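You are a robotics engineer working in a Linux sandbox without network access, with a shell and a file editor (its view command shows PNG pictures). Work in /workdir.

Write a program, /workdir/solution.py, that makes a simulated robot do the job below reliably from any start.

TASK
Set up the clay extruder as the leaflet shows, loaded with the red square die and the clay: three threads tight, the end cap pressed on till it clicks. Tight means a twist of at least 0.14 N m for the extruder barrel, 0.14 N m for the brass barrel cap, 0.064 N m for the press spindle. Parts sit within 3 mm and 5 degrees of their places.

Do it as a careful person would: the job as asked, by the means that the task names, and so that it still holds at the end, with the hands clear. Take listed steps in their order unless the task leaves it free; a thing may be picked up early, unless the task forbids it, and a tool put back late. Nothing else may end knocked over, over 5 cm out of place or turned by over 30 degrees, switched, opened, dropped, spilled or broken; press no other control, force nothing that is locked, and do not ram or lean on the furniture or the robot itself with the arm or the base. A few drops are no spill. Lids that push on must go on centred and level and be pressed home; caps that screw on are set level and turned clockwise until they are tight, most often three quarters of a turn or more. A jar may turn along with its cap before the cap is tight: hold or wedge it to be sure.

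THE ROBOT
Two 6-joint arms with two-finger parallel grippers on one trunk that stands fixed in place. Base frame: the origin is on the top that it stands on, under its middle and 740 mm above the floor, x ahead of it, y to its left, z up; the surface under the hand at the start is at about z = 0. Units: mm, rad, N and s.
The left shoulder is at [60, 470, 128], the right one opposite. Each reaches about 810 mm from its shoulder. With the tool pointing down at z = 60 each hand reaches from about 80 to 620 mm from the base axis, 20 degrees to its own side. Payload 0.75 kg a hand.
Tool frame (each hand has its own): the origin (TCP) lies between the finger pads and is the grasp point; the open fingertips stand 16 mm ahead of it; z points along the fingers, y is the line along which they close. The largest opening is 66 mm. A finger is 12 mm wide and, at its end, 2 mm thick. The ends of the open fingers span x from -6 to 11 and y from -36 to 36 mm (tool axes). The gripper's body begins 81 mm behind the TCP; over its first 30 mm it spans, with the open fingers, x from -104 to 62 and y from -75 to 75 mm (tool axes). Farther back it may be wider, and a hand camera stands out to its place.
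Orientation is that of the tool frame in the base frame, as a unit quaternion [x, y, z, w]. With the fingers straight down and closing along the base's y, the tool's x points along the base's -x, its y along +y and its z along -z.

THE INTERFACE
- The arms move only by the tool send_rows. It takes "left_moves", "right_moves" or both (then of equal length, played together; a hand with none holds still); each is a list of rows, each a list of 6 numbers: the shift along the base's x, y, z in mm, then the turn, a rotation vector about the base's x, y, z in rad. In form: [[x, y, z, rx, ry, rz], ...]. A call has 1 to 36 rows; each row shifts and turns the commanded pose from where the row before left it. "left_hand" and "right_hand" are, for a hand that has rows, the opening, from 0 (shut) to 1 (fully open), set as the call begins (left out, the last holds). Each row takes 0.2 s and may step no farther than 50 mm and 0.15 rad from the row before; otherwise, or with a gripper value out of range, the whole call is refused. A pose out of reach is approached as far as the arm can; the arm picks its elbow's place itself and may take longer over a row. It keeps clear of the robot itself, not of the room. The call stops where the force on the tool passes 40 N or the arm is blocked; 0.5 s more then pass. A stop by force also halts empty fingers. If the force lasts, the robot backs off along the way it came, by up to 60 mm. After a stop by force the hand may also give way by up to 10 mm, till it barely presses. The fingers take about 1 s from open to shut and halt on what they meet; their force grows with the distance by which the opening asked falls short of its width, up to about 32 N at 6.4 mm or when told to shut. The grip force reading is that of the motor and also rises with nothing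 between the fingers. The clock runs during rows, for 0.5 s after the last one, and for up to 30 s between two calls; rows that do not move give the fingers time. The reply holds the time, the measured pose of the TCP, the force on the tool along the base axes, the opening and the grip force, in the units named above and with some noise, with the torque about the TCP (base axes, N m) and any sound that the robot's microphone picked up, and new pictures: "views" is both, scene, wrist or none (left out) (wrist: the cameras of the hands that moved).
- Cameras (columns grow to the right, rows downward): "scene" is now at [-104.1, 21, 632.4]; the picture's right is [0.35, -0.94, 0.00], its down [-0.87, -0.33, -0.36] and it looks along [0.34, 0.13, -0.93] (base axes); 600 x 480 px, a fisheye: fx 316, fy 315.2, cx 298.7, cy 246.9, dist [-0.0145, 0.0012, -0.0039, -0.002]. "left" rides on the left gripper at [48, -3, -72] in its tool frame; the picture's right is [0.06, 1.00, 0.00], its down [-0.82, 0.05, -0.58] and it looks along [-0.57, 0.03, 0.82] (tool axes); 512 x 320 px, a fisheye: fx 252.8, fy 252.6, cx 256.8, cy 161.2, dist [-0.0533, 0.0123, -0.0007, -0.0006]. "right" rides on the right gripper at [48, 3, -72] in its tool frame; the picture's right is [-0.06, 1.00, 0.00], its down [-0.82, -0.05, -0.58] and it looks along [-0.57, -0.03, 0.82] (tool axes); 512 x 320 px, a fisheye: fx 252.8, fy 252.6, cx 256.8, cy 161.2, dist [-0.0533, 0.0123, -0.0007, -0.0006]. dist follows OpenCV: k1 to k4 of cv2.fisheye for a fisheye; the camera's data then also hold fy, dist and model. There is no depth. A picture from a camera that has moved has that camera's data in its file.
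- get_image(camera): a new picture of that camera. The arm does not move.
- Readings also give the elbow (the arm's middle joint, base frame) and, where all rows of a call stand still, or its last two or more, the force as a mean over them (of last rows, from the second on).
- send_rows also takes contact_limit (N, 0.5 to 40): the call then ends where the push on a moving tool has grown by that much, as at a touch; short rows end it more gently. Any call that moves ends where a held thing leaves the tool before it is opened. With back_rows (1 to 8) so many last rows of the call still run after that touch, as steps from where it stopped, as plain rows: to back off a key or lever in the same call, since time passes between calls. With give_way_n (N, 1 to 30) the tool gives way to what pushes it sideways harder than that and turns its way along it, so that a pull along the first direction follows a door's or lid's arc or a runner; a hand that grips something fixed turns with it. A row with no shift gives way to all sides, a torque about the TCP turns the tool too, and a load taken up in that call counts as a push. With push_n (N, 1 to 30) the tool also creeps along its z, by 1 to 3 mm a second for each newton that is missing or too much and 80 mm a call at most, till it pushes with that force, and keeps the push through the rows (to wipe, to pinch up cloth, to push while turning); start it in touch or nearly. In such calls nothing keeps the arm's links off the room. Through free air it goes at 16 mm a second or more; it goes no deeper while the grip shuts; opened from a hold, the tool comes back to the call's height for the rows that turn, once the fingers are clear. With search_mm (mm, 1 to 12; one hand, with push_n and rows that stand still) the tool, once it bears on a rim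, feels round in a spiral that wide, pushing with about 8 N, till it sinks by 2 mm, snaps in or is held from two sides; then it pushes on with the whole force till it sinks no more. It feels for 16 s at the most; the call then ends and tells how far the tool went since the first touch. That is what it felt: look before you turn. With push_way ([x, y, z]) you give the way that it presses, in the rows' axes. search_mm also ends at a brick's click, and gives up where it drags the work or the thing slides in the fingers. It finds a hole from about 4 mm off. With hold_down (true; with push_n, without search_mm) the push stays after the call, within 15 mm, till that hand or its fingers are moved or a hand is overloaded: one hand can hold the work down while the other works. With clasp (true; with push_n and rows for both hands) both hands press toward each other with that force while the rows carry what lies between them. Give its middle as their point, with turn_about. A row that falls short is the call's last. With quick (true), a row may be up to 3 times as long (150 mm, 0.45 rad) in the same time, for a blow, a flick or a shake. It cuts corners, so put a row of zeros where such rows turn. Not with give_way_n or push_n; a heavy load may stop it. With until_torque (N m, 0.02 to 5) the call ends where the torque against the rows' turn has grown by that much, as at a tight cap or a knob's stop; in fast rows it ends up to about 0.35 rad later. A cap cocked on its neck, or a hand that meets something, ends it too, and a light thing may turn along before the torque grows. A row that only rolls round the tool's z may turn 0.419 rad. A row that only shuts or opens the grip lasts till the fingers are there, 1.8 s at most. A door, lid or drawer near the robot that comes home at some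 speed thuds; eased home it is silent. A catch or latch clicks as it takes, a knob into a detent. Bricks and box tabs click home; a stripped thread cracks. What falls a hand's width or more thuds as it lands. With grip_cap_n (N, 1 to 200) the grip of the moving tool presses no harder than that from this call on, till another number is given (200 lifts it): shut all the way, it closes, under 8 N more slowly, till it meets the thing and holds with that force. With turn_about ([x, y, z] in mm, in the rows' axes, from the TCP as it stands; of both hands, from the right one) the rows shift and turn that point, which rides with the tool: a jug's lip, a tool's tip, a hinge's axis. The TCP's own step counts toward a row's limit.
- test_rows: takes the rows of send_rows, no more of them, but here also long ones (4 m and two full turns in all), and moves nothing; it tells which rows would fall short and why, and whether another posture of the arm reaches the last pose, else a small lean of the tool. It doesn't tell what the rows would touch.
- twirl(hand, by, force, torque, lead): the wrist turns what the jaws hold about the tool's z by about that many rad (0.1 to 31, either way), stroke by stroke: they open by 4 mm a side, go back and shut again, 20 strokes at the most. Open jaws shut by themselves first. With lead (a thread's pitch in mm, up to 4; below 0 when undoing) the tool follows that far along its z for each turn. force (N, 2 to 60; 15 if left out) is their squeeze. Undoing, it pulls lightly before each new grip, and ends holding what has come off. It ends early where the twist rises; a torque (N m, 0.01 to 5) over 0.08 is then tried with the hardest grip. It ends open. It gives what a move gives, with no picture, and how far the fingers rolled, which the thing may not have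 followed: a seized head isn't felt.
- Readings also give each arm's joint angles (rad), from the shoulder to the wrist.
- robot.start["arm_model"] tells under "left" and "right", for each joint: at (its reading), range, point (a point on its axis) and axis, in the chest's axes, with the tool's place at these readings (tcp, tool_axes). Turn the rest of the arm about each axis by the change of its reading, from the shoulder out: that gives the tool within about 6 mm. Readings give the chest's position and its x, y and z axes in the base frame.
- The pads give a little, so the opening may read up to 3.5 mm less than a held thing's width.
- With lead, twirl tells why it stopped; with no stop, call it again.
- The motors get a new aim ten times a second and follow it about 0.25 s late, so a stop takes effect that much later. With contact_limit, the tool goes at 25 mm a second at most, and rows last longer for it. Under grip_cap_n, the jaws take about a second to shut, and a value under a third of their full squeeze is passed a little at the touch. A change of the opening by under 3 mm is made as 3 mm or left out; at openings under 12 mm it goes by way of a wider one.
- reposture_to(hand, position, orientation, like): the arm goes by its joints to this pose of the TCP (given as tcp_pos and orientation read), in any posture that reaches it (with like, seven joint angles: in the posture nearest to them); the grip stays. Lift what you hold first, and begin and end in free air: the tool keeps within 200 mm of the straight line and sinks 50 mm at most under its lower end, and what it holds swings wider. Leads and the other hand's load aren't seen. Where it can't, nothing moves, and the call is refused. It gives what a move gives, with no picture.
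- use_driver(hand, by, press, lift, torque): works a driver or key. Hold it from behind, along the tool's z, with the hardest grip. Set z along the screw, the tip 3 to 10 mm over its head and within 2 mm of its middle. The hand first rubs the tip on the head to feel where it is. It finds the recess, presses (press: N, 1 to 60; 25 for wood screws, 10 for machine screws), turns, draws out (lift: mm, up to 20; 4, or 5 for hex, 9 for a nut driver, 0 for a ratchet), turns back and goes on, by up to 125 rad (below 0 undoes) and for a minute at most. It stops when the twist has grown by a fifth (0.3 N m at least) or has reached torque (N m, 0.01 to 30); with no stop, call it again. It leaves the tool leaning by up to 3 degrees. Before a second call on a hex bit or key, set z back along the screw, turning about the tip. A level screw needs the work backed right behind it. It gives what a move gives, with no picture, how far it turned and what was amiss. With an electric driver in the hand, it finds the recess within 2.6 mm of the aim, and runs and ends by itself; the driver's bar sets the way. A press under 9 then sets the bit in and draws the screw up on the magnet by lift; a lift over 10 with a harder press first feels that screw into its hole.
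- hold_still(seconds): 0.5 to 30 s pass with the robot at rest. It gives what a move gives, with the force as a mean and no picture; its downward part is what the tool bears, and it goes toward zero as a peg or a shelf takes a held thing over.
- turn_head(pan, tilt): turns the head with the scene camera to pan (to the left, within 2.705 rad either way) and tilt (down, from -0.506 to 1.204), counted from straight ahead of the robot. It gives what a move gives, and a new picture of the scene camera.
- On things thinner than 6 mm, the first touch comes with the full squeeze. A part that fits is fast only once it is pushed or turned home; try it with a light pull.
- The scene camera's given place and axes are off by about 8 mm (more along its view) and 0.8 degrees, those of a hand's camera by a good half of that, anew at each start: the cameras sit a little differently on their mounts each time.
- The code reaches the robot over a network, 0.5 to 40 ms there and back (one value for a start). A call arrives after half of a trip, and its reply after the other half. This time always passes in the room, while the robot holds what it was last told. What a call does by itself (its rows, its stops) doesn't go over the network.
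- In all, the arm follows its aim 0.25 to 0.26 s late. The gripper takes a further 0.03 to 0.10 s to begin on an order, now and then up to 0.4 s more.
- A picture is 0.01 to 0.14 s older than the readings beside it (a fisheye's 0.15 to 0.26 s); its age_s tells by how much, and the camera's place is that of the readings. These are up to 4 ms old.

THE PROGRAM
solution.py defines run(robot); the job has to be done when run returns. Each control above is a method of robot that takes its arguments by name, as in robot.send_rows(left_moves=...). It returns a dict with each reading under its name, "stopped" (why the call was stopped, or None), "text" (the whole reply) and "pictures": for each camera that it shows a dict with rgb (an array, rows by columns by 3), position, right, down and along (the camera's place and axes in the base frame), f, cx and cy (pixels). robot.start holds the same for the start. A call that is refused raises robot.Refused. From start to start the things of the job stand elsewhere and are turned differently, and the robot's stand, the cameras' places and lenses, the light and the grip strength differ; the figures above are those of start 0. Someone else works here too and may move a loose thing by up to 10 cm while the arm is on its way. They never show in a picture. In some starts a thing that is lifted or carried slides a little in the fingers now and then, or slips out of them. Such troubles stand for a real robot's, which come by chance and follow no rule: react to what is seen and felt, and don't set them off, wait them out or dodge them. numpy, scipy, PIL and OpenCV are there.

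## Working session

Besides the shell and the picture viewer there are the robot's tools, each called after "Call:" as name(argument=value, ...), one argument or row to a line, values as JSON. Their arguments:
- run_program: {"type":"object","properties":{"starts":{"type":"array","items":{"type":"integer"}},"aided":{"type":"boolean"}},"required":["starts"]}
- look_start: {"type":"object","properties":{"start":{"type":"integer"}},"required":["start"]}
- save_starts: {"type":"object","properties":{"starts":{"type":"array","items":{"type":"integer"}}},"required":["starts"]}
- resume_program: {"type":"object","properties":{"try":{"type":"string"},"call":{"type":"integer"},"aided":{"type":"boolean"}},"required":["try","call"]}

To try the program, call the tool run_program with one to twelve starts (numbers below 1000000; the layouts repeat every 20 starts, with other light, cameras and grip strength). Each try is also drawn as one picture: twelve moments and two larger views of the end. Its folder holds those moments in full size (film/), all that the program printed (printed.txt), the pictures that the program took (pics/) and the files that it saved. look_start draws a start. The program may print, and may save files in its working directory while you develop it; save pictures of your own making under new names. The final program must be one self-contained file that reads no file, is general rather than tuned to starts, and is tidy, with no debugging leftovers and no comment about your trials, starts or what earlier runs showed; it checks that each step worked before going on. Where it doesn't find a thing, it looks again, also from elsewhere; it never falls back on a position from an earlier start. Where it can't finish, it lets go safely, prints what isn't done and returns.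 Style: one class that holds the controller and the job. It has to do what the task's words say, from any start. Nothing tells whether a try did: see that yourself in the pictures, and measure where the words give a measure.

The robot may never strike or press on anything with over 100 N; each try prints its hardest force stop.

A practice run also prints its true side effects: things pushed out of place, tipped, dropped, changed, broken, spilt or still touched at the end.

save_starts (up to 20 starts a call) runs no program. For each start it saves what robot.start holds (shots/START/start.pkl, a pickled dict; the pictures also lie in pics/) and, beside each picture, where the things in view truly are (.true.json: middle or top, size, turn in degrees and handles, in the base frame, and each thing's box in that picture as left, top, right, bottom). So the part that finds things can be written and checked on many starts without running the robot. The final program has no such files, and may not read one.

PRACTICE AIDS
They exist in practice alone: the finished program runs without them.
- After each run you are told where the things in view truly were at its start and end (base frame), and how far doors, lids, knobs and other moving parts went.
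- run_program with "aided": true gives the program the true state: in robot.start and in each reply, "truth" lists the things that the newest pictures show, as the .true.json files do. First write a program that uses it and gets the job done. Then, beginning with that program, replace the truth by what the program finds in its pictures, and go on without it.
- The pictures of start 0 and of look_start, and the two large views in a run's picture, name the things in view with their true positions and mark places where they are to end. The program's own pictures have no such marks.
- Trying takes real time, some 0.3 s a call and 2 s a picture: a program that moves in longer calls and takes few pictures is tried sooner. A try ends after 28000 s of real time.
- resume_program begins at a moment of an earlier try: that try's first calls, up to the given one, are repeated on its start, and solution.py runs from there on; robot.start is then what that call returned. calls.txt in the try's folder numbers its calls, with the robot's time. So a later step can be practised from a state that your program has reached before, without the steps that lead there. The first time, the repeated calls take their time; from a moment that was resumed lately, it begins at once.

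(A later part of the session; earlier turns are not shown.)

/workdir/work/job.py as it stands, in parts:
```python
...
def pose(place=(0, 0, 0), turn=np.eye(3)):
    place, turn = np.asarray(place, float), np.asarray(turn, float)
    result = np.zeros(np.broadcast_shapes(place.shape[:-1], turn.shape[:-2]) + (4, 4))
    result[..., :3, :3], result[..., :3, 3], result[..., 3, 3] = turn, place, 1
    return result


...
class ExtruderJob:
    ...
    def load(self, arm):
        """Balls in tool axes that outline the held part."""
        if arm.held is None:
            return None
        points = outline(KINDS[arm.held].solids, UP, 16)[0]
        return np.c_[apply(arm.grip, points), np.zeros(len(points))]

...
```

```bash
cd /workdir/runs; ls 027_start100 | grep -vE "^(o|f)[0-9]|^ck_"; for s in 100 101 106; do echo == $s; grep -E "SETBACK|INSPECT|TOOK|SLID|LOWER|TIGHT|STOP|SOUND|Trace" 027_start$s/log.txt | cut -c1-200; done
```

```text
calls.txt
film
film.png
log.txt
pics
printed.txt
solution.py
== 100
[44] SETBACK the tray is not where it was < advance advance pick take take examine
[88] INSPECT tray [-3.6  1.1  0. ] [ 0.  -0.  -0.8] truth ([354.0, 218.0, 9.0], -155.0, 0, [0.0, 18.0]) stand [351.8 -22.3]
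[92] SETBACK the tray is not where it was < advance advance take take examine
[114] SETBACK the tray is not where it was < advance advance pick take take examine
[148] TOOK tray left fit at [355.8 217.4  -0. ] tilt 0.00 F[ 0.5 -0.4  1.2] T[-0.06, -0.01, 0.03] open 49.0 grip 22.3 ([354.0, 218.0, 9.0], -155.0, 0, [0.0, 18.0])
[165] INSPECT tray [ 2.3 -0.2  0. ] [-0.  -0.1  0.5] truth ([320.0, -20.0, 17.0], -90.0, 0, [8.0, 26.0]) stand [351.8 -22.3]
[185] TOOK tray left aside at [321.7 -23.    8.1] tilt 0.00 F[-2.2  5.2  0.5] T[-0.04, 0.02, 0.02] open 49.0 grip 22.7 ([320.0, -20.0, 17.0], -90.0, 0, [8.0, 26.0])
[192] INSPECT tray [ 2.5  0.1 -0. ] [-0.  -0.1  0.1] truth ([320.0, -20.0, 17.0], -90.0, 0, [8.0, 26.0]) stand [351.8 -22.3]
[204] TOOK tray left aside at [321.9 -22.6   8.1] tilt 0.01 F[ 0.8 -2.   5.1] T[0.13, 0.0, 0.01] open 49.0 grip 22.3 ([320.0, -20.0, 17.0], -90.0, 0, [8.0, 26.0])
[211] INSPECT tray [2.5 0.1 0. ] [-0.  -0.   0.1] truth ([320.0, -20.0, 17.0], -90.0, 0, [8.0, 26.0]) stand [351.8 -22.3]
[223] TOOK tray left aside at [321.9 -22.4   8.1] tilt 0.00 F[-0.8  2.2  1.9] T[-0.03, -0.09, 0.02] open 49.0 grip 22.6 ([320.0, -20.0, 17.0], -90.0, 0, [8.0, 26.0])
[230] INSPECT tray [ 0.8  0.2 -0.1] [-0.  -0.   0.1] truth ([319.0, -20.0, 17.0], -90.0, 0, [8.0, 26.0]) stand [351.8 -22.3]
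[243] TOOK die left fit at [488.2 327.2   0. ] tilt 0.26 F[ 0.6 -0.5  2.9] T[0.09, 0.05, 0.03] open 34.2 grip 18.7 ([489.0, 329.0, 9.0], -71.0, 0, [0.0, 18.0])
[245] SLID die [ 1.9 -0.7 -1.2] [-1.  -1.4 -0.3] ([487.0, 330.0, 30.0], -71.0, 1, [21.0, 39.0])
[247] SLID die [-0.2  0.2  0.3] [1.1 2.4 0.5] ([347.0, -21.0, 112.0], -90.0, 2, [102.0, 122.0])
[255] LOWER die True 2 [ 0.4 -1.2 59.8] F[ 1.5 -0.7 10.1] T[0.13, 0.27, 0.01] open 34.2 grip 18.9
[259] INSPECT die [-0.8  0.1  1.5] [-0.5 -1.  -1.5] truth ([350.0, -21.0, 69.0], -90.0, 0, [60.0, 78.0]) stand [351.8 -22.3]
[273] TOOK barrel left fit at [343.9 397.    0. ] tilt 0.27 F[ 0.6 -0.2  2.8] T[0.03, 0.16, -0.05] open 46.0 grip 33.0 ([344.0, 398.0, 44.0], 6.0, 0, [0.0, 88.0])
[282] LOWER barrel True 2 [-0.1 -0.8 66.3] F[ 2.5 -7.3  3.1] T[0.26, 0.0, 0.06] open 45.2 grip 31.5
[340] TIGHT barrel F[-1.6  0.3 -0.3] T[-0.24, -0.56, 0.55] open 45.2 grip 31.7
[344] INSPECT barrel [-0.2 -0.1  2.1] [ 0.  -0.8 -0.5] truth ([350.0, -20.0, 104.0], -9.0, 0, [60.0, 148.0]) stand [351.8 -22.3]
[357] TOOK barrel left aside at [351.7 -21.9  61.9] tilt 0.40 F[ 0.5 -0.7  2.9] T[0.07, -0.1, -0.02] open 46.4 grip 32.6 ([350.0, -20.0, 104.0], -9.0, 0, [60.0, 148.0])
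[369] LOWER barrel False 12 [ 1.9 -5.3 79. ] F[-3.5  5.9  3.2] T[0.24, 0.31, -0.05] open 46.4 grip 33.4
[369] SETBACK the barrel does not go in < advance advance install
[371] STOP send_rows stopped in row 4 (left hand): the held thing left the tool; the commanded pose is now the measured one
[371] SETBACK the left arm was stopped: stopped in row 4 (left hand): the held thing left the tool; the commanded pose is now the measured one < take_stock free_hand set_aside carry hover travel glide
[399] SETBACK the barrel is not where it was < advance advance pick take take examine
[445] INSPECT barrel [-0.3 -0.3  2.6] [ 0.5 -0.5  0. ] truth ([350.0, -20.0, 104.0], -9.0, 0, [60.0, 148.0]) stand [351.8 -22.3]
[460] TOOK barrel right aside at [351.6 -22.9  62. ] tilt 0.27 F[-0.7 -0.8  2.2] T[0.04, -0.18, -0.05] open 46.0 grip 32.6 ([350.0, -20.0, 104.0], -9.0, 0, [60.0, 148.0])
[469] LOWER barrel True 9 [ 0.4  0.8 65.8] F[-3.1 -6.5 -7.4] T[-0.28, 0.06, 0.18] open 46.0 grip 33.1
[470] STOP send_rows stopped in row 3 (right hand): the torque grew by the amount asked; the commanded pose is now the measured one
[479] TIGHT barrel F[8.1 7.1 1.9] T[0.01, 0.16, 0.84] open 45.6 grip 33.2
[483] INSPECT barrel [-0.1  0.   0.7] [ 0.1 -0.6  1.1] truth ([350.0, -20.0, 104.0], -9.0, 0, [60.0, 148.0]) stand [351.8 -22.3]
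[500] TOOK clay right fit at [ 35.5 142.2   0. ] tilt 0.39 F[-0.3 -2.   1.5] T[0.12, -0.05, 0.03] open 34.6 grip 6.8 ([33.0, 147.0, 25.0], 127.0, 0, [0.0, 50.0])
[502] SLID clay [ 1.2  1.7 -0.5] [ 2.  -0.7  0.1] ([35.0, 146.0, 43.0], 126.0, 0, [17.0, 68.0])
[504] SLID clay [-0.2  0.5 -3.3] [-0.   0.5 -0.4] ([351.0, -20.0, 207.0], 89.0, 2, [182.0, 233.0])
[519] LOWER clay True 9 [  0.8   1.7 110. ] F[-0.4  0.   1.4] T[-0.13, 0.04, -0.02] open 34.6 grip 6.2
[523] INSPECT clay [-0.2  0.  -0.7] [ 0.  -0.8 -0.1] truth ([350.0, -19.0, 103.0], 88.0, 0, [78.0, 128.0]) stand [351.8 -22.3]
[537] TOOK piston right fit at [126.   47.5   0. ] tilt 0.27 F[-0.2 -2.2  1.1] T[-0.1, 0.02, 0.02] open 12.5 grip 17.6 ([124.0, 51.0, 16.0], -53.0, 0, [0.0, 32.0])
[539] SLID piston [ 0.5  2.  -0.5] [ 4.1 -1.4  0.1] ([124.0, 52.0, 41.0], -53.0, 0, [25.0, 57.0])
[548] LOWER piston True 3 [  0.5   0.5 133.3] F[3.2 5.1 1.5] T[-0.06, 0.08, 0.01] open 12.5 grip 17.9
[552] INSPECT piston [-0.1  0.  -1.8] [ 0.5  0.2 -0.1] truth ([349.0, -20.0, 144.0], -74.0, 0, [128.0, 160.0]) stand [351.8 -22.3]
[567] TOOK cap right fit at [276.7  91.8  -0. ] tilt 0.39 F[-0.9 -2.1  0.7] T[-0.18, 0.0, -0.02] open 30.8 grip 33.3 ([275.0, 96.0, 18.0], 75.0, 0, [0.0, 36.0])
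[576] SLID cap [-0.1 -0.2 -5.9] [-0.4  0.1  0.1] ([350.0, -19.0, 165.0], 111.0, 1, [146.0, 183.0])
[581] LOWER cap True 4 [  0.3   0.1 145.8] F[-2.  -4.1  6.1] T[-0.02, 0.0, -0.04] open 30.8 grip 33.0
[649] TIGHT cap F[5.  6.2 2.3] T[-0.13, 0.14, 0.53] open 31.2 grip 32.9
[653] INSPECT cap [ 0.  -0.1  1. ] [ 0.3 -0.7  0.3] truth ([350.0, -20.0, 157.0], 110.0, 0, [139.0, 175.0]) stand [351.8 -22.3]
[668] TOOK spindle right fit at [ 324.7 -170.3    6. ] tilt 0.39 F[0.6 0.5 2.4] T[-0.04, 0.08, 0.01] open 20.5 grip 33.4 ([321.0, -167.0, 51.0], -82.0, 1, [6.0, 95.0])
[670] SLID spindle [ 1.1  1.  -0.8] [-0.2 -1.1  0.9] ([321.0, -168.0, 93.0], -83.0, 2, [48.0, 138.0])
[685] LOWER spindle True 9 [  0.8   0.4 173.9] F[6.3 6.6 3.7] T[-0.2, 0.01, -0.03] open 20.5 grip 32.9
[762] TIGHT spindle F[-1.9 -4.9 -0.3] T[0.18, 0.11, 0.3] open 20.5 grip 33.4
[766] INSPECT spindle [ 0.2  0.2 -0.6] [-0.3  0.1  2.2] truth ([350.0, -20.0, 207.0], -51.0, 0, [162.0, 251.0]) stand [351.8 -22.3]
[778] TOOK wheel right fit at [ 223.7 -121.8   -0. ] tilt 0.39 F[0.1 0.9 3.5] T[-0.17, 0.04, -0.09] open 57.0 grip 18.7 ([221.0, -117.0, 7.0], -129.0, 0, [0.0, 14.0])
[789] LOWER wheel True 4 [  0.3   0.2 228.2] F[2.4 4.8 4.7] T[-0.14, 0.07, 0.01] open 57.0 grip 18.3
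[793] INSPECT wheel [ 0.  -0.1  0.5] [-0.2 -0.4 -0.2] truth ([350.0, -20.0, 235.0], -108.0, 0, [228.0, 242.0]) stand [351.8 -22.3]
[807] TOOK end cap right fit at [ 208.  -242.8    0. ] tilt 0.39 F[-0.   0.1  2.1] T[0.06, -0.08, -0.07] open 18.6 grip 22.1 ([205.0, -241.0, 8.0], 88.0, 0, [0.0, 15.0])
[811] SLID end cap [ 0.2  0.3 -3.4] [-0.1  0.3 -0.2] ([351.0, -19.0, 291.0], 69.0, 2, [284.0, 299.0])
[818] LOWER end cap True 4 [  1.    0.8 241.8] F[4.1 7.3 3.8] T[-0.06, 0.03, 0.0] open 18.6 grip 22.1
[820] SOUND heard: snap snap
[824] INSPECT end cap [-0.4 -0.1  0.3] [ 0.6 -0.1 -0.7] truth ([350.0, -20.0, 250.0], 69.0, 0, [243.0, 258.0]) stand [351.8 -22.3]
== 101
[43] SETBACK the tray cannot be gripped where it stands < advance advance pick take take choose
[64] TOOK tray left fit at [145.4 129.4   0. ] tilt 0.01 F[ 0.1 -0.5  2.9] T[0.14, -0.04, 0.0] open 49.0 grip 21.7 ([144.0, 117.0, 9.0], 72.0, 0, [0.0, 18.0])
[81] INSPECT tray [ 2.1 -0.4  0.2] [0.  0.  0.2] truth ([320.0, -21.0, 17.0], 90.0, 0, [8.0, 26.0]) stand [354.3  -5. ]
[93] TOOK tray left aside at [324.1  -5.7   8.1] tilt 0.01 F[-0.9  2.4  1.8] T[-0.13, 0.12, -0.02] open 49.1 grip 21.4 ([320.0, -19.0, 17.0], 90.0, 0, [8.0, 26.0])
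[100] INSPECT tray [2.1 1.  0.1] [-0.  -0.  -0.4] truth ([320.0, -20.0, 17.0], 89.0, 0, [8.0, 26.0]) stand [354.3  -5. ]
[120] TOOK tray left aside at [323.7  -4.8   8.2] tilt 0.01 F[ 0.6 -1.7 -0.9] T[0.01, 0.01, -0.03] open 49.0 grip 21.7 ([320.0, -21.0, 17.0], 90.0, 0, [8.0, 26.0])
[127] INSPECT tray [ 2.  -0.5  0.1] [0.  0.  0.8] truth ([320.0, -21.0, 17.0], 91.0, 0, [8.0, 26.0]) stand [354.3  -5. ]
[143] TOOK tray left aside at [323.8  -6.1   8.1] tilt 0.00 F[0.  0.8 2.3] T[-0.09, -0.12, 0.0] open 49.0 grip 22.6 ([320.0, -20.0, 17.0], 90.0, 0, [8.0, 26.0])
[150] INSPECT tray [1.8 1.1 0.1] [-0.   0.  -0.2] truth ([320.0, -19.0, 17.0], 90.0, 0, [8.0, 26.0]) stand [354.3  -5. ]
[162] TOOK die left fit at [ 212.9 -121.4    0. ] tilt 0.39 F[ 0.1 -0.1  1.6] T[0.13, 0.05, 0.01] open 34.1 grip 19.5 ([209.0, -134.0, 9.0], -69.0, 0, [0.0, 18.0])
[164] SLID die [ 1.5 -1.  -0.7] [-1.1 -0.5  0.2] ([207.0, -134.0, 31.0], -69.0, 0, [22.0, 40.0])
[171] LOWER die True 2 [ 1.  -0.7 60. ] F[-1.1  1.5  6.8] T[0.07, 0.02, 0.02] open 34.1 grip 18.8
[175] INSPECT die [0.7 0.8 2.9] [-1.4 -0.  -0.3] truth ([351.0, -20.0, 69.0], -90.0, 0, [60.0, 78.0]) stand [354.3  -5. ]
[189] TOOK die left aside at [354.5  -4.1  63. ] tilt 0.13 F[ 0.8 -1.2  3.2] T[0.11, 0.09, 0.03] open 35.0 grip 19.8 ([351.0, -20.0, 69.0], -90.0, 0, [60.0, 78.0])
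[191] LOWER die True 2 [ 0.2 -0.9 61.7] F[-1.9  1.2 11.7] T[0.2, 0.07, 0.01] open 35.0 grip 19.1
[195] INSPECT die [-0.1  0.8  3.2] [-1. -1. -0.] truth ([351.0, -20.0, 69.0], -90.0, 0, [60.0, 78.0]) stand [354.3  -5. ]
[210] TOOK die left aside at [354.3  -3.9  62.6] tilt 0.13 F[-2.2  3.2 -0.1] T[-0.07, -0.04, 0.0] open 34.0 grip 19.6 ([349.0, -20.0, 69.0], -90.0, 0, [60.0, 78.0])
[213] LOWER die True 3 [ 0.6 -0.  61.9] F[-0.4  1.1 11.7] T[0.2, 0.09, -0.03] open 34.0 grip 18.6
[217] INSPECT die [-0.4  0.   3. ] [-1.  -0.4 -0.2] truth ([350.0, -21.0, 69.0], -90.0, 0, [60.0, 78.0]) stand [354.3  -5. ]
[236] TOOK die left aside at [353.7  -4.9  62.5] tilt 0.14 F[-0.4  0.8  1.6] T[0.04, -0.05, 0.02] open 35.0 grip 18.6 ([350.0, -21.0, 69.0], -90.0, 0, [60.0, 78.0])
[245] LOWER die True 9 [-0.9  0.2 62.5] F[ 0.9 -1.9 10.6] T[0.13, 0.13, 0.02] open 35.0 grip 19.2
[249] INSPECT die [0.  0.2 1. ] [-0.1  0.  -0.1] truth ([350.0, -20.0, 69.0], -90.0, 0, [60.0, 78.0]) stand [354.3  -5. ]
[266] TOOK barrel left fit at [340.1 286.5   0. ] tilt 0.27 F[-0.4  0.9  4.9] T[-0.16, -0.14, -0.01] open 45.0 grip 33.2 ([341.0, 272.0, 44.0], 75.0, 0, [0.0, 88.0])
[282] LOWER barrel True 9 [-0.7  0.3 66.7] F[ 2.  -5.3  3.5] T[0.42, 0.09, 0.05] open 44.9 grip 32.8
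[341] TIGHT barrel F[-5.7  6.8  0.4] T[-0.11, -0.22, 0.68] open 46.0 grip 33.1
[345] INSPECT barrel [-0.   0.1  2.3] [-0.1 -0.4 -1.1] truth ([350.0, -20.0, 104.0], 76.0, 0, [60.0, 148.0]) stand [354.3  -5. ]
[361] TOOK barrel left aside at [354.3  -4.9  62.4] tilt 0.27 F[-1.   1.2  3.8] T[0.19, -0.05, 0.04] open 45.8 grip 32.7 ([350.0, -20.0, 104.0], 76.0, 0, [60.0, 148.0])
[370] LOWER barrel True 9 [-0.7  1.  64.5] F[-6.2  8.8 -4. ] T[0.38, 0.41, 0.53] open 45.6 grip 32.3
[371] STOP send_rows stopped in row 3 (left hand): the torque grew by the amount asked; the commanded pose is now the measured one
[380] TIGHT barrel F[  3.1 -10.    4.2] T[0.48, 0.04, 0.72] open 45.2 grip 29.2
[384] INSPECT barrel [-0.1 -0.   2.1] [-0.2 -0.6 -0. ] truth ([350.0, -20.0, 104.0], 76.0, 0, [60.0, 148.0]) stand [354.3  -5. ]
[399] TOOK barrel left aside at [354.2  -4.8  62.5] tilt 0.27 F[-0.8  2.2  0.6] T[-0.33, 0.24, -0.12] open 45.0 grip 33.3 ([350.0, -20.0, 104.0], 76.0, 0, [60.0, 148.0])
[408] LOWER barrel True 9 [ 0.5 -0.8 63.5] F[ 2.3 -5.8  0.2] T[0.58, 0.16, 0.21] open 45.0 grip 33.0
[409] STOP send_rows stopped in row 2 (left hand): the torque grew by the amount asked; the commanded pose is now the measured one
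[417] TIGHT barrel F[ 1.5 -6.7  2.5] T[0.47, -0.02, 0.71] open 45.2 grip 29.7
[421] INSPECT barrel [-0.2 -0.   0.4] [ 0.   0.2 -0. ] truth ([350.0, -20.0, 104.0], 76.0, 0, [60.0, 148.0]) stand [354.3  -5. ]
[433] TOOK clay left fit at [415.9 219.5   0. ] tilt 0.38 F[ 0.3 -0.6  1.9] T[-0.14, -0.03, 0.02] open 34.7 grip 6.6 ([415.0, 202.0, 25.0], -61.0, 0, [0.0, 50.0])
[453] LOWER clay True 9 [  1.   -1.8 111.9] F[-0.8  2.5  8. ] T[0.24, 0.06, 0.08] open 34.6 grip 6.3
[457] INSPECT clay [ 0.   0.  -1.2] [-0.1  0.1 -0.1] truth ([351.0, -19.0, 103.0], -95.0, 0, [78.0, 128.0]) stand [354.3  -5. ]
[471] TOOK piston left fit at [443.9 154.2   0. ] tilt 0.25 F[-1.3  1.   1.2] T[-0.08, -0.09, 0.0] open 12.7 grip 19.6 ([441.0, 136.0, 16.0], 45.0, 0, [0.0, 32.0])
[473] SLID piston [ 0.3 -1.3 -1.9] [2.3 3.1 0.2] ([440.0, 137.0, 39.0], 45.0, 1, [23.0, 56.0])
[475] SLID piston [ 0.3 -0.1 -1.6] [ 1.4  1.2 -0. ] ([349.0, -20.0, 203.0], 31.0, 4, [186.0, 221.0])
[487] LOWER piston True 9 [  1.8  -1.7 131.1] F[ 1.  -2.2  1.8] T[0.03, 0.05, -0.01] open 12.7 grip 19.8
[491] INSPECT piston [ 0.5  0.4 -0.3] [-0.4 -0.4  0.1] truth ([351.0, -20.0, 144.0], 31.0, 0, [128.0, 160.0]) stand [354.3  -5. ]
[506] TOOK cap right aside at [ 154.4 -322.1    0. ] tilt 0.01 F[-0.2  0.7  3. ] T[-0.09, -0.18, -0.02] open 31.4 grip 33.0 ([147.0, -333.0, 18.0], 126.0, 0, [0.0, 36.0])
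[514] LOWER cap True 2 [ -16.6 -175.1    0.8] F[-4.4 -4.3 16.1] T[-0.05, 0.11, -0.06] open 31.4 grip 33.2
[531] TOOK cap right fit at [ 340.4 -181.1    0. ] tilt 0.13 F[-0.1 -0.3  2.8] T[0.0, 0.16, 0.07] open 31.4 grip 33.0 ([334.0, -194.0, 18.0], 111.0, 0, [0.0, 36.0])
[544] LOWER cap True 6 [ -0.1   1.1 145.8] F[3.3 5.7 3.6] T[-0.19, 0.25, -0.01] open 31.0 grip 33.5
[606] TIGHT cap F[-1.5 -3.5  2.1] T[-0.02, -0.06, 0.52] open 30.7 grip 33.3
[610] INSPECT cap [ 0.1 -0.1  0.6] [ 0.1 -0.8 -1.3] truth ([350.0, -20.0, 157.0], 175.0, 0, [139.0, 175.0]) stand [354.3  -5. ]
[627] TOOK spindle right fit at [450.4 -86.1   6. ] tilt 0.39 F[-1.  -1.1  1.8] T[-0.1, 0.15, 0.0] open 20.4 grip 32.9 ([445.0, -102.0, 51.0], -84.0, 1, [6.0, 95.0])
[637] LOWER spindle True 2 [  0.5   0.6 173.7] F[4.7 6.2 4.3] T[-0.22, 0.05, 0.03] open 20.4 grip 32.8
[717] TIGHT spindle F[-2.  -4.8  0.1] T[0.17, -0.05, 0.3] open 20.4 grip 33.4
[721] INSPECT spindle [-0.1  0.1 -0.7] [-0.1 -0.2  0.7] truth ([350.0, -20.0, 207.0], -46.0, 0, [162.0, 251.0]) stand [354.3  -5. ]
[725] SETBACK the wheel is not where it was < advance advance pick take take examine
[745] TOOK wheel right fit at [ 490.8 -272.9    0. ] tilt 0.39 F[-1.4 -0.2  1.9] T[0.16, -0.09, 0.0] open 55.3 grip 17.5 ([483.0, -290.0, 7.0], 161.0, 0, [0.0, 14.0])
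[757] LOWER wheel True 2 [ -0.4  -0.7 227.9] F[4.3 6.4 4.2] T[-0.1, 0.04, -0.03] open 55.3 grip 18.2
[761] INSPECT wheel [-0.3 -0.2  0. ] [ 0.3 -0.3 -0.7] truth ([350.0, -20.0, 235.0], -165.0, 0, [228.0, 242.0]) stand [354.3  -5. ]
[774] TOOK end cap right fit at [ 132.9 -119.7   -0. ] tilt 0.39 F[-0.1 -0.4  2.1] T[-0.12, -0.02, -0.06] open 19.1 grip 22.5 ([126.0, -131.0, 8.0], -121.0, 0, [0.0, 15.0])
[776] SLID end cap [ 1.3  1.4 -1.2] [ 1.2 -1.1  0.2] ([126.0, -131.0, 30.0], -122.0, 0, [22.0, 38.0])
[785] LOWER end cap True 3 [  0.3   0.4 242.9] F[5.4 7.4 3.7] T[-0.04, 0.1, -0.01] open 19.1 grip 22.7
[787] SOUND heard: snap snap
[791] INSPECT end cap [-0.1  0.   0.7] [ 0.8 -0.3 -0.1] truth ([350.0, -20.0, 250.0], -126.0, 0, [243.0, 258.0]) stand [354.3  -5. ]
== 106
[44] SETBACK the tray is not where it was < advance advance pick take take examine
[63] TOOK tray left fit at [344.9 209.7   0. ] tilt 0.00 F[ 0.5 -0.3  2.1] T[0.05, 0.06, 0.04] open 49.0 grip 21.8 ([339.0, 213.0, 9.0], 167.0, 0, [0.0, 18.0])
[69] SLID tray [ 0.5  0.4 -2. ] [-0.2 -3.  -0.3] ([135.0, -21.0, 21.0], -90.0, 3, [9.0, 34.0])
[81] INSPECT tray [-0.8 -0.3 -0. ] [ 0.  -0.  -0.1] truth ([219.0, -20.0, 17.0], -90.0, 0, [8.0, 26.0]) stand [254.2 -25. ]
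[93] TOOK die left fit at [199.1 380.1   0. ] tilt 0.01 F[-0.4 -0.2  2. ] T[-0.06, -0.07, -0.04] open 33.9 grip 18.6 ([193.0, 384.0, 9.0], 63.0, 0, [0.0, 18.0])
[95] SLID die [ 0.4 -0.4 -1.8] [ 0.3  2.  -0.5] ([192.0, 384.0, 33.0], 63.0, 1, [23.0, 42.0])
[97] SLID die [-1.6 -0.7 -1.4] [-1.4  3.9 -0.6] ([247.0, -22.0, 111.0], 0.0, 1, [101.0, 120.0])
[110] LOWER die True 9 [-0.   0.6 62.4] F[-2.4  3.5 14.4] T[0.21, 0.14, 0.0] open 33.9 grip 18.7
[114] INSPECT die [-0.3 -0.1 -0.1] [ 0.2 -0.8  1.3] truth ([250.0, -19.0, 69.0], 0.0, 0, [60.0, 78.0]) stand [254.2 -25. ]
[128] TOOK barrel left fit at [404.2  12.9  -0. ] tilt 0.26 F[-0.8  1.1  1.5] T[-0.18, 0.03, 0.01] open 46.2 grip 32.5 ([399.0, 18.0, 44.0], -85.0, 0, [0.0, 88.0])
[142] LOWER barrel True 7 [-0.4  0.5 65.6] F[ 1.3 -2.1  2.6] T[0.57, 0.06, 0.04] open 46.2 grip 32.5
[193] TIGHT barrel F[ 1.3 -7.1 -3.5] T[0.02, 0.0, 0.66] open 45.1 grip 30.5
[197] INSPECT barrel [-0.2 -0.1  2.4] [ 0.1 -0.3 -0.9] truth ([250.0, -20.0, 104.0], -35.0, 0, [60.0, 148.0]) stand [254.2 -25. ]
[212] TOOK barrel left aside at [253.9 -24.5  62.9] tilt 0.15 F[-2.3  6.8  0.3] T[0.04, -0.07, -0.01] open 46.5 grip 32.9 ([250.0, -20.0, 104.0], -35.0, 0, [60.0, 148.0])
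[223] STOP send_rows stopped in row 10 (left hand): the held thing left the tool; the commanded pose is now the measured one
[223] LOWER barrel False 11 [  2.8 -17.5 106.5] F[ 1.  -3.9  1.6] T[0.08, -0.01, 0.01] open 0.0 grip 25.8
[223] SETBACK the barrel does not go in < advance advance install
[249] SETBACK the barrel is not where it was < advance advance pick take take examine
[288] SETBACK the barrel is not where it was < advance advance pick take take examine
[334] INSPECT barrel [-0.1 -0.4  2.1] [ 0.8 -0.3  0. ] truth ([250.0, -20.0, 104.0], -35.0, 0, [60.0, 148.0]) stand [254.2 -25. ]
[349] TOOK barrel right aside at [254.  -25.3  60.6] tilt 0.01 F[ 2.1  5.1 -0.1] T[-0.18, -0.09, 0.03] open 46.2 grip 32.5 ([250.0, -20.0, 104.0], -35.0, 0, [60.0, 148.0])
[360] LOWER barrel False 11 [ 4.8 11.1 85.9] F[0.6 1.  6.3] T[-0.3, 0.03, 0.19] open 45.5 grip 30.7
[360] SETBACK the barrel does not go in < advance advance install
[363] STOP send_rows stopped in row 3 (right hand): the held thing left the tool; the commanded pose is now the measured one
[379] SETBACK the barrel is not where it was < advance advance pick take take examine
[425] INSPECT barrel [-0.  -0.3  0.1] [0.1 0.2 0. ] truth ([250.0, -20.0, 104.0], -35.0, 0, [60.0, 148.0]) stand [254.2 -25. ]
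[438] TOOK clay left aside at [242.7 291.8   0. ] tilt 0.00 F[-0.   0.   2.1] T[0.03, 0.04, 0.03] open 35.0 grip 4.6 ([237.0, 296.0, 25.0], -158.0, 0, [0.0, 50.0])
[449] LOWER clay True 5 [145.2 161.9  -0.3] F[-1.   0.6  3.3] T[0.07, 0.09, 0.01] open 35.0 grip 4.0
[467] TOOK clay left fit at [399.2 137.2  -0. ] tilt 0.26 F[-0.7  1.   1.7] T[-0.15, 0.01, 0.03] open 35.0 grip 6.6 ([395.0, 142.0, 25.0], -158.0, 0, [0.0, 50.0])
[477] LOWER clay True 2 [  0.6  -1.1 114.1] F[-1.1  2.3 12.1] T[0.23, 0.16, 0.0] open 35.0 grip 6.5
[481] INSPECT clay [-0.   0.1 -1.5] [-0.2 -0.1  0. ] truth ([251.0, -19.0, 103.0], 176.0, 0, [78.0, 128.0]) stand [254.2 -25. ]
[497] TOOK piston right aside at [  98.5 -219.1    0. ] tilt 0.00 F[0.2 0.8 2.9] T[-0.08, 0.0, -0.03] open 12.9 grip 18.1 ([94.0, -214.0, 16.0], -163.0, 0, [0.0, 32.0])
[507] LOWER piston True 4 [-133.7 -131.9   -0.5] F[-0.2 -1.6 11.9] T[0.01, 0.08, 0.01] open 12.9 grip 18.3
[522] TOOK piston right fit at [ 120.2 -156.1   -0. ] tilt 0.00 F[0.1 0.4 2.7] T[-0.01, 0.08, 0.0] open 12.6 grip 19.8 ([117.0, -151.0, 16.0], -162.0, 0, [0.0, 32.0])
[532] LOWER piston True 2 [  0.5  -0.1 128.1] F[2.8 6.9 2.2] T[-0.07, 0.0, 0.0] open 12.6 grip 19.3
[536] INSPECT piston [0.1 0.3 7.2] [ 0.5  0.2 -0. ] truth ([250.0, -20.0, 144.0], -173.0, 0, [128.0, 160.0]) stand [254.2 -25. ]
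[549] TOOK piston right aside at [254.1 -25.1 136.4] tilt 0.02 F[2.4 5.2 0.5] T[-0.06, -0.01, 0.01] open 12.6 grip 18.5 ([249.0, -20.0, 144.0], -173.0, 0, [128.0, 160.0])
[554] LOWER piston False 5 [ -0.1   1.  135.7] F[-0.6 -3.9  9.1] T[-0.01, -0.02, -0.02] open 12.6 grip 17.9
[554] SETBACK the piston does not go in < advance advance install
[559] SLID piston [-0.3 -0.2 -6.5] [ 0.2  0.  -0. ] ([249.0, -21.0, 163.0], -171.0, 0, [147.0, 179.0])
[561] SLID piston [-0.6  0.5 -4.2] [ 0.2  0.  -0.1] ([251.0, -19.0, 198.0], 158.0, 1, [181.0, 214.0])
[568] LOWER piston True 4 [ -0.    0.1 128.5] F[4.1 7.  1.6] T[-0.06, 0.01, -0.02] open 12.6 grip 17.7
[572] INSPECT piston [-0.2  0.2  9.1] [0.3 0.1 0.3] truth ([250.0, -20.0, 144.0], 158.0, 0, [128.0, 160.0]) stand [254.2 -25. ]
[587] TOOK piston right aside at [254.2 -25.1 136.3] tilt 0.03 F[2.2 5.3 0.7] T[-0.09, -0.01, 0.01] open 12.6 grip 19.2 ([250.0, -20.0, 144.0], 159.0, 0, [128.0, 160.0])
[592] LOWER piston False 5 [  0.2   1.  135.2] F[-0.8  0.  13.2] T[-0.16, 0.03, 0.03] open 12.6 grip 18.9
[592] SETBACK the piston does not go in < advance advance install
[598] SLID piston [ 0.2  0.6 -7.6] [2.5 0.1 0.1] ([357.0, -155.0, 51.0], 150.0, 1, [34.0, 67.0])
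[604] LOWER piston True 2 [ 107.3 -135.1   -0.7] F[-1.2 -1.3 14. ] T[-0.11, 0.18, 0.02] open 12.6 grip 18.8
[625] TOOK piston right fit at [ 361.5 -160.2    0. ] tilt 0.00 F[-0.5 -0.3  2.1] T[-0.03, 0.03, -0.02] open 12.6 grip 19.4 ([359.0, -155.0, 16.0], 151.0, 0, [0.0, 32.0])
[627] SLID piston [ 1.5  0.1 -0.6] [ 1.5 -2.2 -0.2] ([360.0, -156.0, 40.0], 151.0, 0, [24.0, 56.0])
[639] LOWER piston True 4 [  0.6   0.1 130.2] F[3.  5.3 0.5] T[-0.08, 0.02, -0.02] open 12.6 grip 18.8
[643] INSPECT piston [ 0.4 -0.5 -3.1] [ 1.   0.7 -0.1] truth ([250.0, -20.0, 144.0], 171.0, 0, [128.0, 160.0]) stand [254.2 -25. ]
[643] SETBACK the piston cannot be gripped where it stands < advance advance take take choose
[653] INSPECT piston [ 0.6 -0.5 -1.2] [ 0.9  0.6 -0.1] truth ([250.0, -20.0, 144.0], 171.0, 0, [128.0, 160.0]) stand [254.2 -25. ]
[668] TOOK cap right fit at [239.7  98.9   0. ] tilt 0.26 F[ 2.1  7.  -0.2] T[0.05, 0.0, -0.03] open 31.5 grip 32.7 ([234.0, 104.0, 18.0], -162.0, 0, [0.0, 36.0])
[680] LOWER cap True 5 [  0.3   0.4 145.4] F[-0.2 -3.5 11.7] T[-0.36, 0.12, 0.04] open 31.5 grip 32.8
[728] TIGHT cap F[-1.9 -6.8  1.8] T[-0.1, -0.05, 0.51] open 30.8 grip 32.5
[732] INSPECT cap [-0.4  0.1  0. ] [-0.  -0.5  2.1] truth ([250.0, -20.0, 157.0], -97.0, 0, [139.0, 175.0]) stand [254.2 -25. ]
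[747] TOOK spindle right fit at [ 241.1 -165.3    6. ] tilt 0.12 F[-0.2 -0.7  0.8] T[-0.01, 0.01, 0.0] open 20.3 grip 32.9 ([238.0, -161.0, 51.0], -93.0, 1, [6.0, 95.0])
[751] SLID spindle [ 1.1  0.1 -3.3] [ 0.1 -0.8  0. ] ([246.0, -18.0, 252.0], 0.0, 1, [207.0, 297.0])
[763] LOWER spindle True 9 [  0.1   0.4 173.4] F[3.5 8.7 6.4] T[-0.23, 0.21, 0.04] open 20.3 grip 32.6
[832] TIGHT spindle F[-2.2 -8.   0.4] T[0.03, -0.11, 0.32] open 20.6 grip 33.9
[836] INSPECT spindle [ 0.   0.3 -0.7] [ 0.2 -0.5 -1.3] truth ([250.0, -20.0, 207.0], 0.0, 0, [162.0, 251.0]) stand [254.2 -25. ]
[851] TOOK wheel right fit at [ 201.1 -376.    -0. ] tilt 0.13 F[-1.5 -0.8  6.4] T[0.02, 0.07, -0.03] open 55.3 grip 18.3 ([198.0, -370.0, 7.0], 172.0, 0, [0.0, 14.0])
[860] LOWER wheel True 2 [  0.1  -0.5 228.2] F[3.9 9.  4.3] T[-0.12, -0.05, -0.02] open 55.3 grip 18.3
[864] INSPECT wheel [ 0.1 -0.3 -0.1] [ 0.3 -0.3  0.2] truth ([250.0, -20.0, 235.0], -176.0, 0, [228.0, 242.0]) stand [254.2 -25. ]
[880] TOOK end cap right fit at [ 233.4 -247.4    0. ] tilt 0.26 F[ 0.3 -0.3  1.1] T[-0.01, 0.05, -0.01] open 18.9 grip 23.1 ([230.0, -243.0, 8.0], -150.0, 0, [0.0, 15.0])
[891] LOWER end cap True 3 [  0.1   0.1 242.8] F[-1.  -2.7 -0.8] T[0.13, -0.07, 0.04] open 18.9 grip 22.9
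[892] SOUND heard: snap snap
[896] INSPECT end cap [-0.1 -0.1  1.1] [ 0.4 -0.8 -0.3] truth ([250.0, -20.0, 250.0], -131.0, 0, [243.0, 258.0]) stand [254.2 -25. ]
```

```bash
cd /workdir/runs; cat > /workdir/work/sm <<'EOF'
#!/bin/bash
# sm run start... : short summary of logs
r=$1; shift
for s in "$@"; do echo == $s; grep -E "${P:-SETBACK|INSPECT|TOOK|SLID|LOWER|TIGHT|STOP|SOUND|Trace|NOTE}" /workdir/runs/${r}_start$s/log.txt | sed -E 's/ F\[[^]]*\] T\[[^]]*\]//; s/ stand \[.*//; s/; the commanded pose.*//; s/advance advance/adv/; s/ +/ /g' | cut -c1-${W:-170}; done
EOF
chmod +x /workdir/work/sm; /workdir/work/sm 027 102 103 104 | grep -v SLID
```

```text
== 102
[53] TOOK tray right fit at [ 219.8 -159.3 0. ] tilt 0.01 open 48.8 grip 22.5 ([205.0, -172.0, 9.0], -8.0, 0, [0.0, 18.0])
[72] INSPECT tray [ 1.5 -0.5 -0. ] [ 0. -0.1 0.2] truth ([320.0, -71.0, 17.0], -90.0, 0, [8.0, 26.0])
[86] TOOK die right fit at [283. 39.9 0. ] tilt 0.01 open 34.0 grip 19.2 ([271.0, 27.0, 9.0], 151.0, 0, [0.0, 18.0])
[100] LOWER die False 5 [-0. 0.2 63.7] open 34.0 grip 18.5
[100] SETBACK the die does not go in < adv install
[122] LOWER die False 9 [-0.2 0.9 63.6] open 34.0 grip 18.9
[122] SETBACK the die does not go in < adv install
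[135] LOWER die True 2 [-244.8 59.6 0.8] open 34.0 grip 19.6
[156] TOOK die right fit at [119.8 0.1 -0. ] tilt 0.00 open 35.0 grip 19.2 ([107.0, -12.0, 9.0], -164.0, 0, [0.0, 18.0])
[167] LOWER die True 4 [ 0.4 1.2 59.9] open 35.0 grip 18.9
[171] INSPECT die [-0.1 0. 2.1] [ 0.4 -0.4 1.8] truth ([350.0, -69.0, 69.0], -178.0, 0, [60.0, 78.0])
[185] SETBACK the fingers did not close on the die < adv take take close_on
[195] INSPECT die [-0.2 0.2 2. ] [ 0.8 -0.5 3.7] truth ([350.0, -69.0, 69.0], -178.0, 0, [60.0, 78.0])
[211] TOOK die right aside at [363.5 -57.2 62. ] tilt 0.02 open 34.0 grip 18.9 ([351.0, -69.0, 69.0], -179.0, 0, [60.0, 78.0])
[219] LOWER die True 8 [-0.6 0.7 61. ] open 34.0 grip 18.8
[223] INSPECT die [ 1.1 -0.4 2.1] [0.6 0.6 1.2] truth ([351.0, -70.0, 69.0], -179.0, 0, [60.0, 78.0])
[240] TOOK die right aside at [364.3 -57.7 62.1] tilt 0.03 open 34.3 grip 19.6 ([351.0, -69.0, 69.0], -180.0, 0, [60.0, 78.0])
[246] LOWER die True 6 [-1.3 -1.4 61.5] open 34.3 grip 19.2
[250] INSPECT die [-0.6 -0.8 2.4] [ 0.9 -1.7 0.1] truth ([350.0, -71.0, 69.0], 180.0, 0, [60.0, 78.0])
[268] TOOK die right aside at [363.1 -58.7 61.9] tilt 0.04 open 34.0 grip 18.9 ([350.0, -71.0, 69.0], 180.0, 0, [60.0, 78.0])
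[271] LOWER die True 3 [-0.1 0.1 61.9] open 34.0 grip 19.1
[275] INSPECT die [-0.1 -0.6 3.1] [ 0.8 -0.7 -0.5] truth ([351.0, -71.0, 69.0], -180.0, 0, [60.0, 78.0])
[291] TOOK die right aside at [364.1 -58.5 62.2] tilt 0.02 open 34.0 grip 18.2 ([350.0, -71.0, 69.0], -179.0, 0, [60.0, 78.0])
[300] LOWER die True 9 [-0.8 0.8 61.9] open 34.0 grip 18.4
[304] INSPECT die [-1. 0.3 2.7] [-0.5 -1.4 0.4] truth ([350.0, -69.0, 69.0], -179.0, 0, [60.0, 78.0])
[320] TOOK die right aside at [364.1 -58. 61.3] tilt 0.02 open 34.3 grip 19.6 ([350.0, -71.0, 69.0], -179.0, 0, [60.0, 78.0])
[325] LOWER die True 5 [-0.6 0.9 61.2] open 34.3 grip 19.3
[329] INSPECT die [-0.7 0.3 2.6] [-0.4 -1.5 0.6] truth ([350.0, -69.0, 69.0], -179.0, 0, [60.0, 78.0])
[344] TOOK die right aside at [363.1 -57.5 62.2] tilt 0.01 open 34.0 grip 18.2 ([350.0, -70.0, 69.0], -179.0, 0, [60.0, 78.0])
[347] LOWER die True 3 [-0. 1.2 61.9] open 34.0 grip 17.9
[351] INSPECT die [-0.2 0.3 3.3] [-0.2 -0.1 -0.1] truth ([351.0, -69.0, 69.0], -180.0, 0, [60.0, 78.0])
[366] TOOK die right aside at [363.7 -57.4 62.8] tilt 0.01 open 34.0 grip 19.3 ([351.0, -69.0, 69.0], 180.0, 0, [60.0, 78.0])
[376] LOWER die True 10 [-0.5 0.3 60.8] open 34.3 grip 19.6
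[380] INSPECT die [-0.9 -0.6 2.5] [ 1. -1.7 -0.7] truth ([349.0, -71.0, 69.0], 179.0, 0, [60.0, 78.0])
[398] TOOK die right aside at [362.7 -58.7 62. ] tilt 0.02 open 34.0 grip 19.1 ([349.0, -71.0, 69.0], 179.0, 0, [60.0, 78.0])
[400] LOWER die True 2 [-0.6 0. 62. ] open 34.0 grip 19.4
[404] INSPECT die [-0.1 -0.1 3.1] [ 0. -0.3 -1.2] truth ([351.0, -70.0, 69.0], 179.0, 0, [60.0, 78.0])
[419] TOOK die right aside at [363.9 -57.9 62.5] tilt 0.01 open 34.0 grip 19.0 ([351.0, -70.0, 69.0], 179.0, 0, [60.0, 78.0])
[425] LOWER die True 6 [-0.7 0. 62.8] open 34.0 grip 19.4
[429] INSPECT die [-0.9 -0. 2.9] [-0.2 -1.7 -0.2] truth ([350.0, -70.0, 69.0], -180.0, 0, [60.0, 78.0])
[445] TOOK die right aside at [363. -57.8 62.1] tilt 0.02 open 34.0 grip 19.2 ([350.0, -69.0, 69.0], -180.0, 0, [60.0, 78.0])
[456] LOWER die True 11 [-1.5 -0.3 62.5] open 34.3 grip 20.1
[460] INSPECT die [-0.9 -0.8 2.5] [ 1.1 -1.7 1. ] truth ([349.0, -71.0, 69.0], -179.0, 0, [60.0, 78.0])
== 103
[47] SETBACK the tray is not where it was < adv pick take take examine
[58] SETBACK the tray is not where it was < adv pick take take examine
[73] SETBACK the tray is not where it was < adv pick take take examine
[94] TOOK tray left fit at [106.6 200.3 0. ] tilt 0.01 open 49.0 grip 22.3 ([105.0, 201.0, 9.0], 13.0, 0, [0.0, 18.0])
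[111] INSPECT tray [ 2.6 -0.6 -0. ] [ 0. -0.1 0.5] truth ([320.0, 79.0, 17.0], 90.0, 0, [8.0, 26.0])
[127] TOOK tray left aside at [322.2 78.7 8.1] tilt 0.01 open 49.0 grip 21.9 ([320.0, 79.0, 17.0], 90.0, 0, [8.0, 26.0])
[134] INSPECT tray [ 2.6 -0.6 0. ] [-0. -0.1 0.3] truth ([320.0, 79.0, 17.0], 90.0, 0, [8.0, 26.0])
[148] TOOK tray left aside at [322.3 78.8 8.1] tilt 0.00 open 49.0 grip 21.9 ([320.0, 80.0, 17.0], 90.0, 0, [8.0, 26.0])
[155] INSPECT tray [2.1 0.2 0. ] [ 0. -0.1 -0.9] truth ([320.0, 80.0, 17.0], 89.0, 0, [8.0, 26.0])
[167] TOOK tray left aside at [321.6 79.7 8.1] tilt 0.01 open 49.0 grip 22.2 ([320.0, 81.0, 17.0], 89.0, 0, [8.0, 26.0])
[174] INSPECT tray [1.4 0.7 0. ] [-0. -0.1 -0.2] truth ([319.0, 80.0, 17.0], 90.0, 0, [8.0, 26.0])
[186] TOOK die left fit at [392.5 213.4 0. ] tilt 0.00 open 33.9 grip 19.5 ([391.0, 212.0, 9.0], -60.0, 0, [0.0, 18.0])
[206] LOWER die True 9 [ 0.3 0.3 61.9] open 33.9 grip 19.1
[210] INSPECT die [-0.3 -0.1 1. ] [-0.2 0.2 0.3] truth ([350.0, 80.0, 69.0], -90.0, 0, [60.0, 78.0])
[222] TOOK barrel left fit at [454.8 407.4 0. ] tilt 0.00 open 46.1 grip 32.8 ([454.0, 406.0, 44.0], 38.0, 0, [0.0, 88.0])
[231] LOWER barrel True 2 [-0.5 -0.6 66.3] open 46.1 grip 32.7
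[279] TIGHT barrel open 46.4 grip 32.9
[283] INSPECT barrel [-0.3 -0.1 3.3] [ 0. -0.5 -2.2] truth ([350.0, 80.0, 104.0], 79.0, 0, [60.0, 148.0])
[297] TOOK barrel left aside at [351.9 80. 62.6] tilt 0.01 open 46.1 grip 32.7 ([350.0, 80.0, 104.0], 79.0, 0, [60.0, 148.0])
[309] LOWER barrel False 12 [ 0.8 -1.4 73.7] open 45.8 grip 31.9
[309] SETBACK the barrel does not go in < adv install
[312] STOP send_rows stopped in row 4 (left hand): the held thing left the tool
[312] SETBACK the left arm was stopped: stopped in row 4 (left hand): the held thing left the tool
[328] SETBACK the barrel is not where it was < adv pick take take examine
[352] SETBACK the barrel is not where it was < adv pick take take examine
[376] SETBACK the barrel is not where it was < adv pick take take examine
[400] SETBACK the barrel is not where it was < adv pick take take examine
[424] SETBACK the barrel is not where it was < adv pick take take examine
[448] SETBACK the barrel is not where it was < adv pick take take examine
[477] STOP send_rows stopped in row 7 (right hand): the arm was blocked (upper arm on something outside)
[477] SETBACK the right arm was stopped: stopped in row 7 (right hand): the arm was blocked (upper arm on something outside)
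[507] STOP send_rows stopped in row 7 (right hand): the arm was blocked (upper arm on something outside)
[507] SETBACK the right arm was stopped: stopped in row 7 (right hand): the arm was blocked (upper arm on something outside)
[532] SETBACK the barrel is not where it was < adv pick take take examine
[556] SETBACK the barrel is not where it was < adv pick take take examine
[585] STOP send_rows stopped in row 7 (right hand): the arm was blocked (upper arm on something outside)
[585] SETBACK the right arm was stopped: stopped in row 7 (right hand): the arm was blocked (upper arm on something outside)
== 104
[54] TOOK cap right aside at [140.6 -62.7 0. ] tilt 0.01 open 30.6 grip 28.1 ([134.0, -65.0, 18.0], 89.0, 0, [0.0, 36.0])
[65] LOWER cap True 3 [ -86. -281.6 -0.1] open 30.6 grip 28.1
[73] SETBACK the tray is not where it was < adv pick take take examine
[86] SETBACK the tray is not where it was < adv pick take take examine
[101] SETBACK the tray is not where it was < adv pick take take examine
[116] SETBACK the tray is not where it was < adv pick take take examine
[129] SETBACK the tray is not where it was < adv pick take take examine
[144] SETBACK the tray is not where it was < adv pick take take examine
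[155] SETBACK the tray is not where it was < adv pick take take examine
[166] SETBACK the tray is not where it was < adv pick take take examine
[177] SETBACK the tray is not where it was < adv pick take take examine
[188] SETBACK the tray is not where it was < adv pick take take examine
[199] SETBACK the tray is not where it was < adv pick take take examine
[210] SETBACK the tray is not where it was < adv pick take take examine
[221] SETBACK the tray is not where it was < adv pick take take examine
```

```bash
cd /workdir; ls start0/pics shots/0 shots/0/pics; python - <<'EOF'
import json
d=json.load(open('shots/0/pics/000_scene.true.json'))
print(json.dumps(d)[:2500])
EOF
```

```text
shots/0:
pics
start.pkl

shots/0/pics:
000_left.json
000_left.png
000_left.true.json
000_right.json
000_right.png
000_right.true.json
000_scene.json
000_scene.png
000_scene.true.json

start0/pics:
000_left.json
000_left.png
000_right.json
000_right.png
000_scene.json
000_scene.png
{"time_s": 0.0, "things": [{"name": "catch tray", "centre": [354.0, 218.0, 9.0], "size": [50.0, 130.0, 18.0], "yaw": -155.0, "tilt": 0, "foot_top_z": [0.0, 18.0], "box": [256, 138, 310, 160]}, {"name": "square die", "centre": [488.0, 328.0, 9.0], "size": [36.0, 36.0, 18.0], "yaw": -71.0, "tilt": 0, "foot_top_z": [0.0, 18.0], "box": [257, 98, 270, 112]}, {"name": "terracotta clay roll", "centre": [33.0, 147.0, 25.0], "size": [35.0, 35.0, 50.0], "yaw": 127.0, "tilt": 0, "foot_top_z": [0.0, 50.0], "box": [250, 262, 269, 286]}, {"name": "piston", "centre": [124.0, 51.0, 16.0], "size": [36.0, 36.0, 32.0], "yaw": -53.0, "tilt": 0, "foot_top_z": [0.0, 32.0], "box": [310, 243, 328, 261]}, {"name": "hand wheel", "centre": [221.0, -119.0, 7.0], "size": [58.0, 58.0, 14.0], "yaw": -129.0, "tilt": 0, "foot_top_z": [0.0, 14.0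], "box": [392, 224, 417, 250]}, {"name": "extruder barrel", "centre": [344.0, 399.0, 44.0], "size": [56.0, 56.0, 88.0], "yaw": 6.0, "tilt": 0, "foot_top_z": [0.0, 88.0], "box": [200, 108, 232, 147]}, {"name": "brass barrel cap", "centre": [275.0, 95.0, 18.0], "size": [58.0, 58.0, 36.0], "yaw": 75.0, "tilt": 0, "foot_top_z": [0.0, 36.0], "box": [308, 175, 334, 200]}, {"name": "press spindle", "centre": [322.0, -168.0, 51.0], "size": [22.0, 22.0, 89.0], "yaw": -82.0, "tilt": 0, "foot_top_z": [6.0, 95.0], "box": [432, 186, 447, 204]}, {"name": "end cap", "centre": [205.0, -241.0, 8.0], "size": [20.0, 20.0, 15.0], "yaw": 87.0, "tilt": 0, "foot_top_z": [0.0, 15.0], "box": [447, 255, 457, 265]}, {"name": "spindle block", "centre": [322.0, -168.0, 16.0], "size": [60.0, 60.0, 32.0], "yaw": -82.0, "tilt": 0, "foot_top_z": [0.0, 32.0], "box": [418, 187, 447, 221]}, {"name": "round die", "centre": [250.0, 180.0, 9.0], "size": [36.0, 36.0, 18.0], "yaw": -90.0, "tilt": 0, "foot_top_z": [0.0, 18.0], "box": [275, 178, 290, 194]}, {"name": "triangle die", "centre": [250.0, 320.0, 9.0], "size": [36.0, 36.0, 18.0], "yaw": -90.0, "tilt": 0, "foot_top_z": [0.0, 18.0], "box": [220, 163, 236, 179]}, {"name": "leaflet", "centre": [610.0, 28.0, 133.0], "size": [420.0, 193.0, 265.0], "yaw": -93.0, "tilt": 0, "foot_top_z": [0.0, 265.0], "box": [297, 2, 500, 162]}]}
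```

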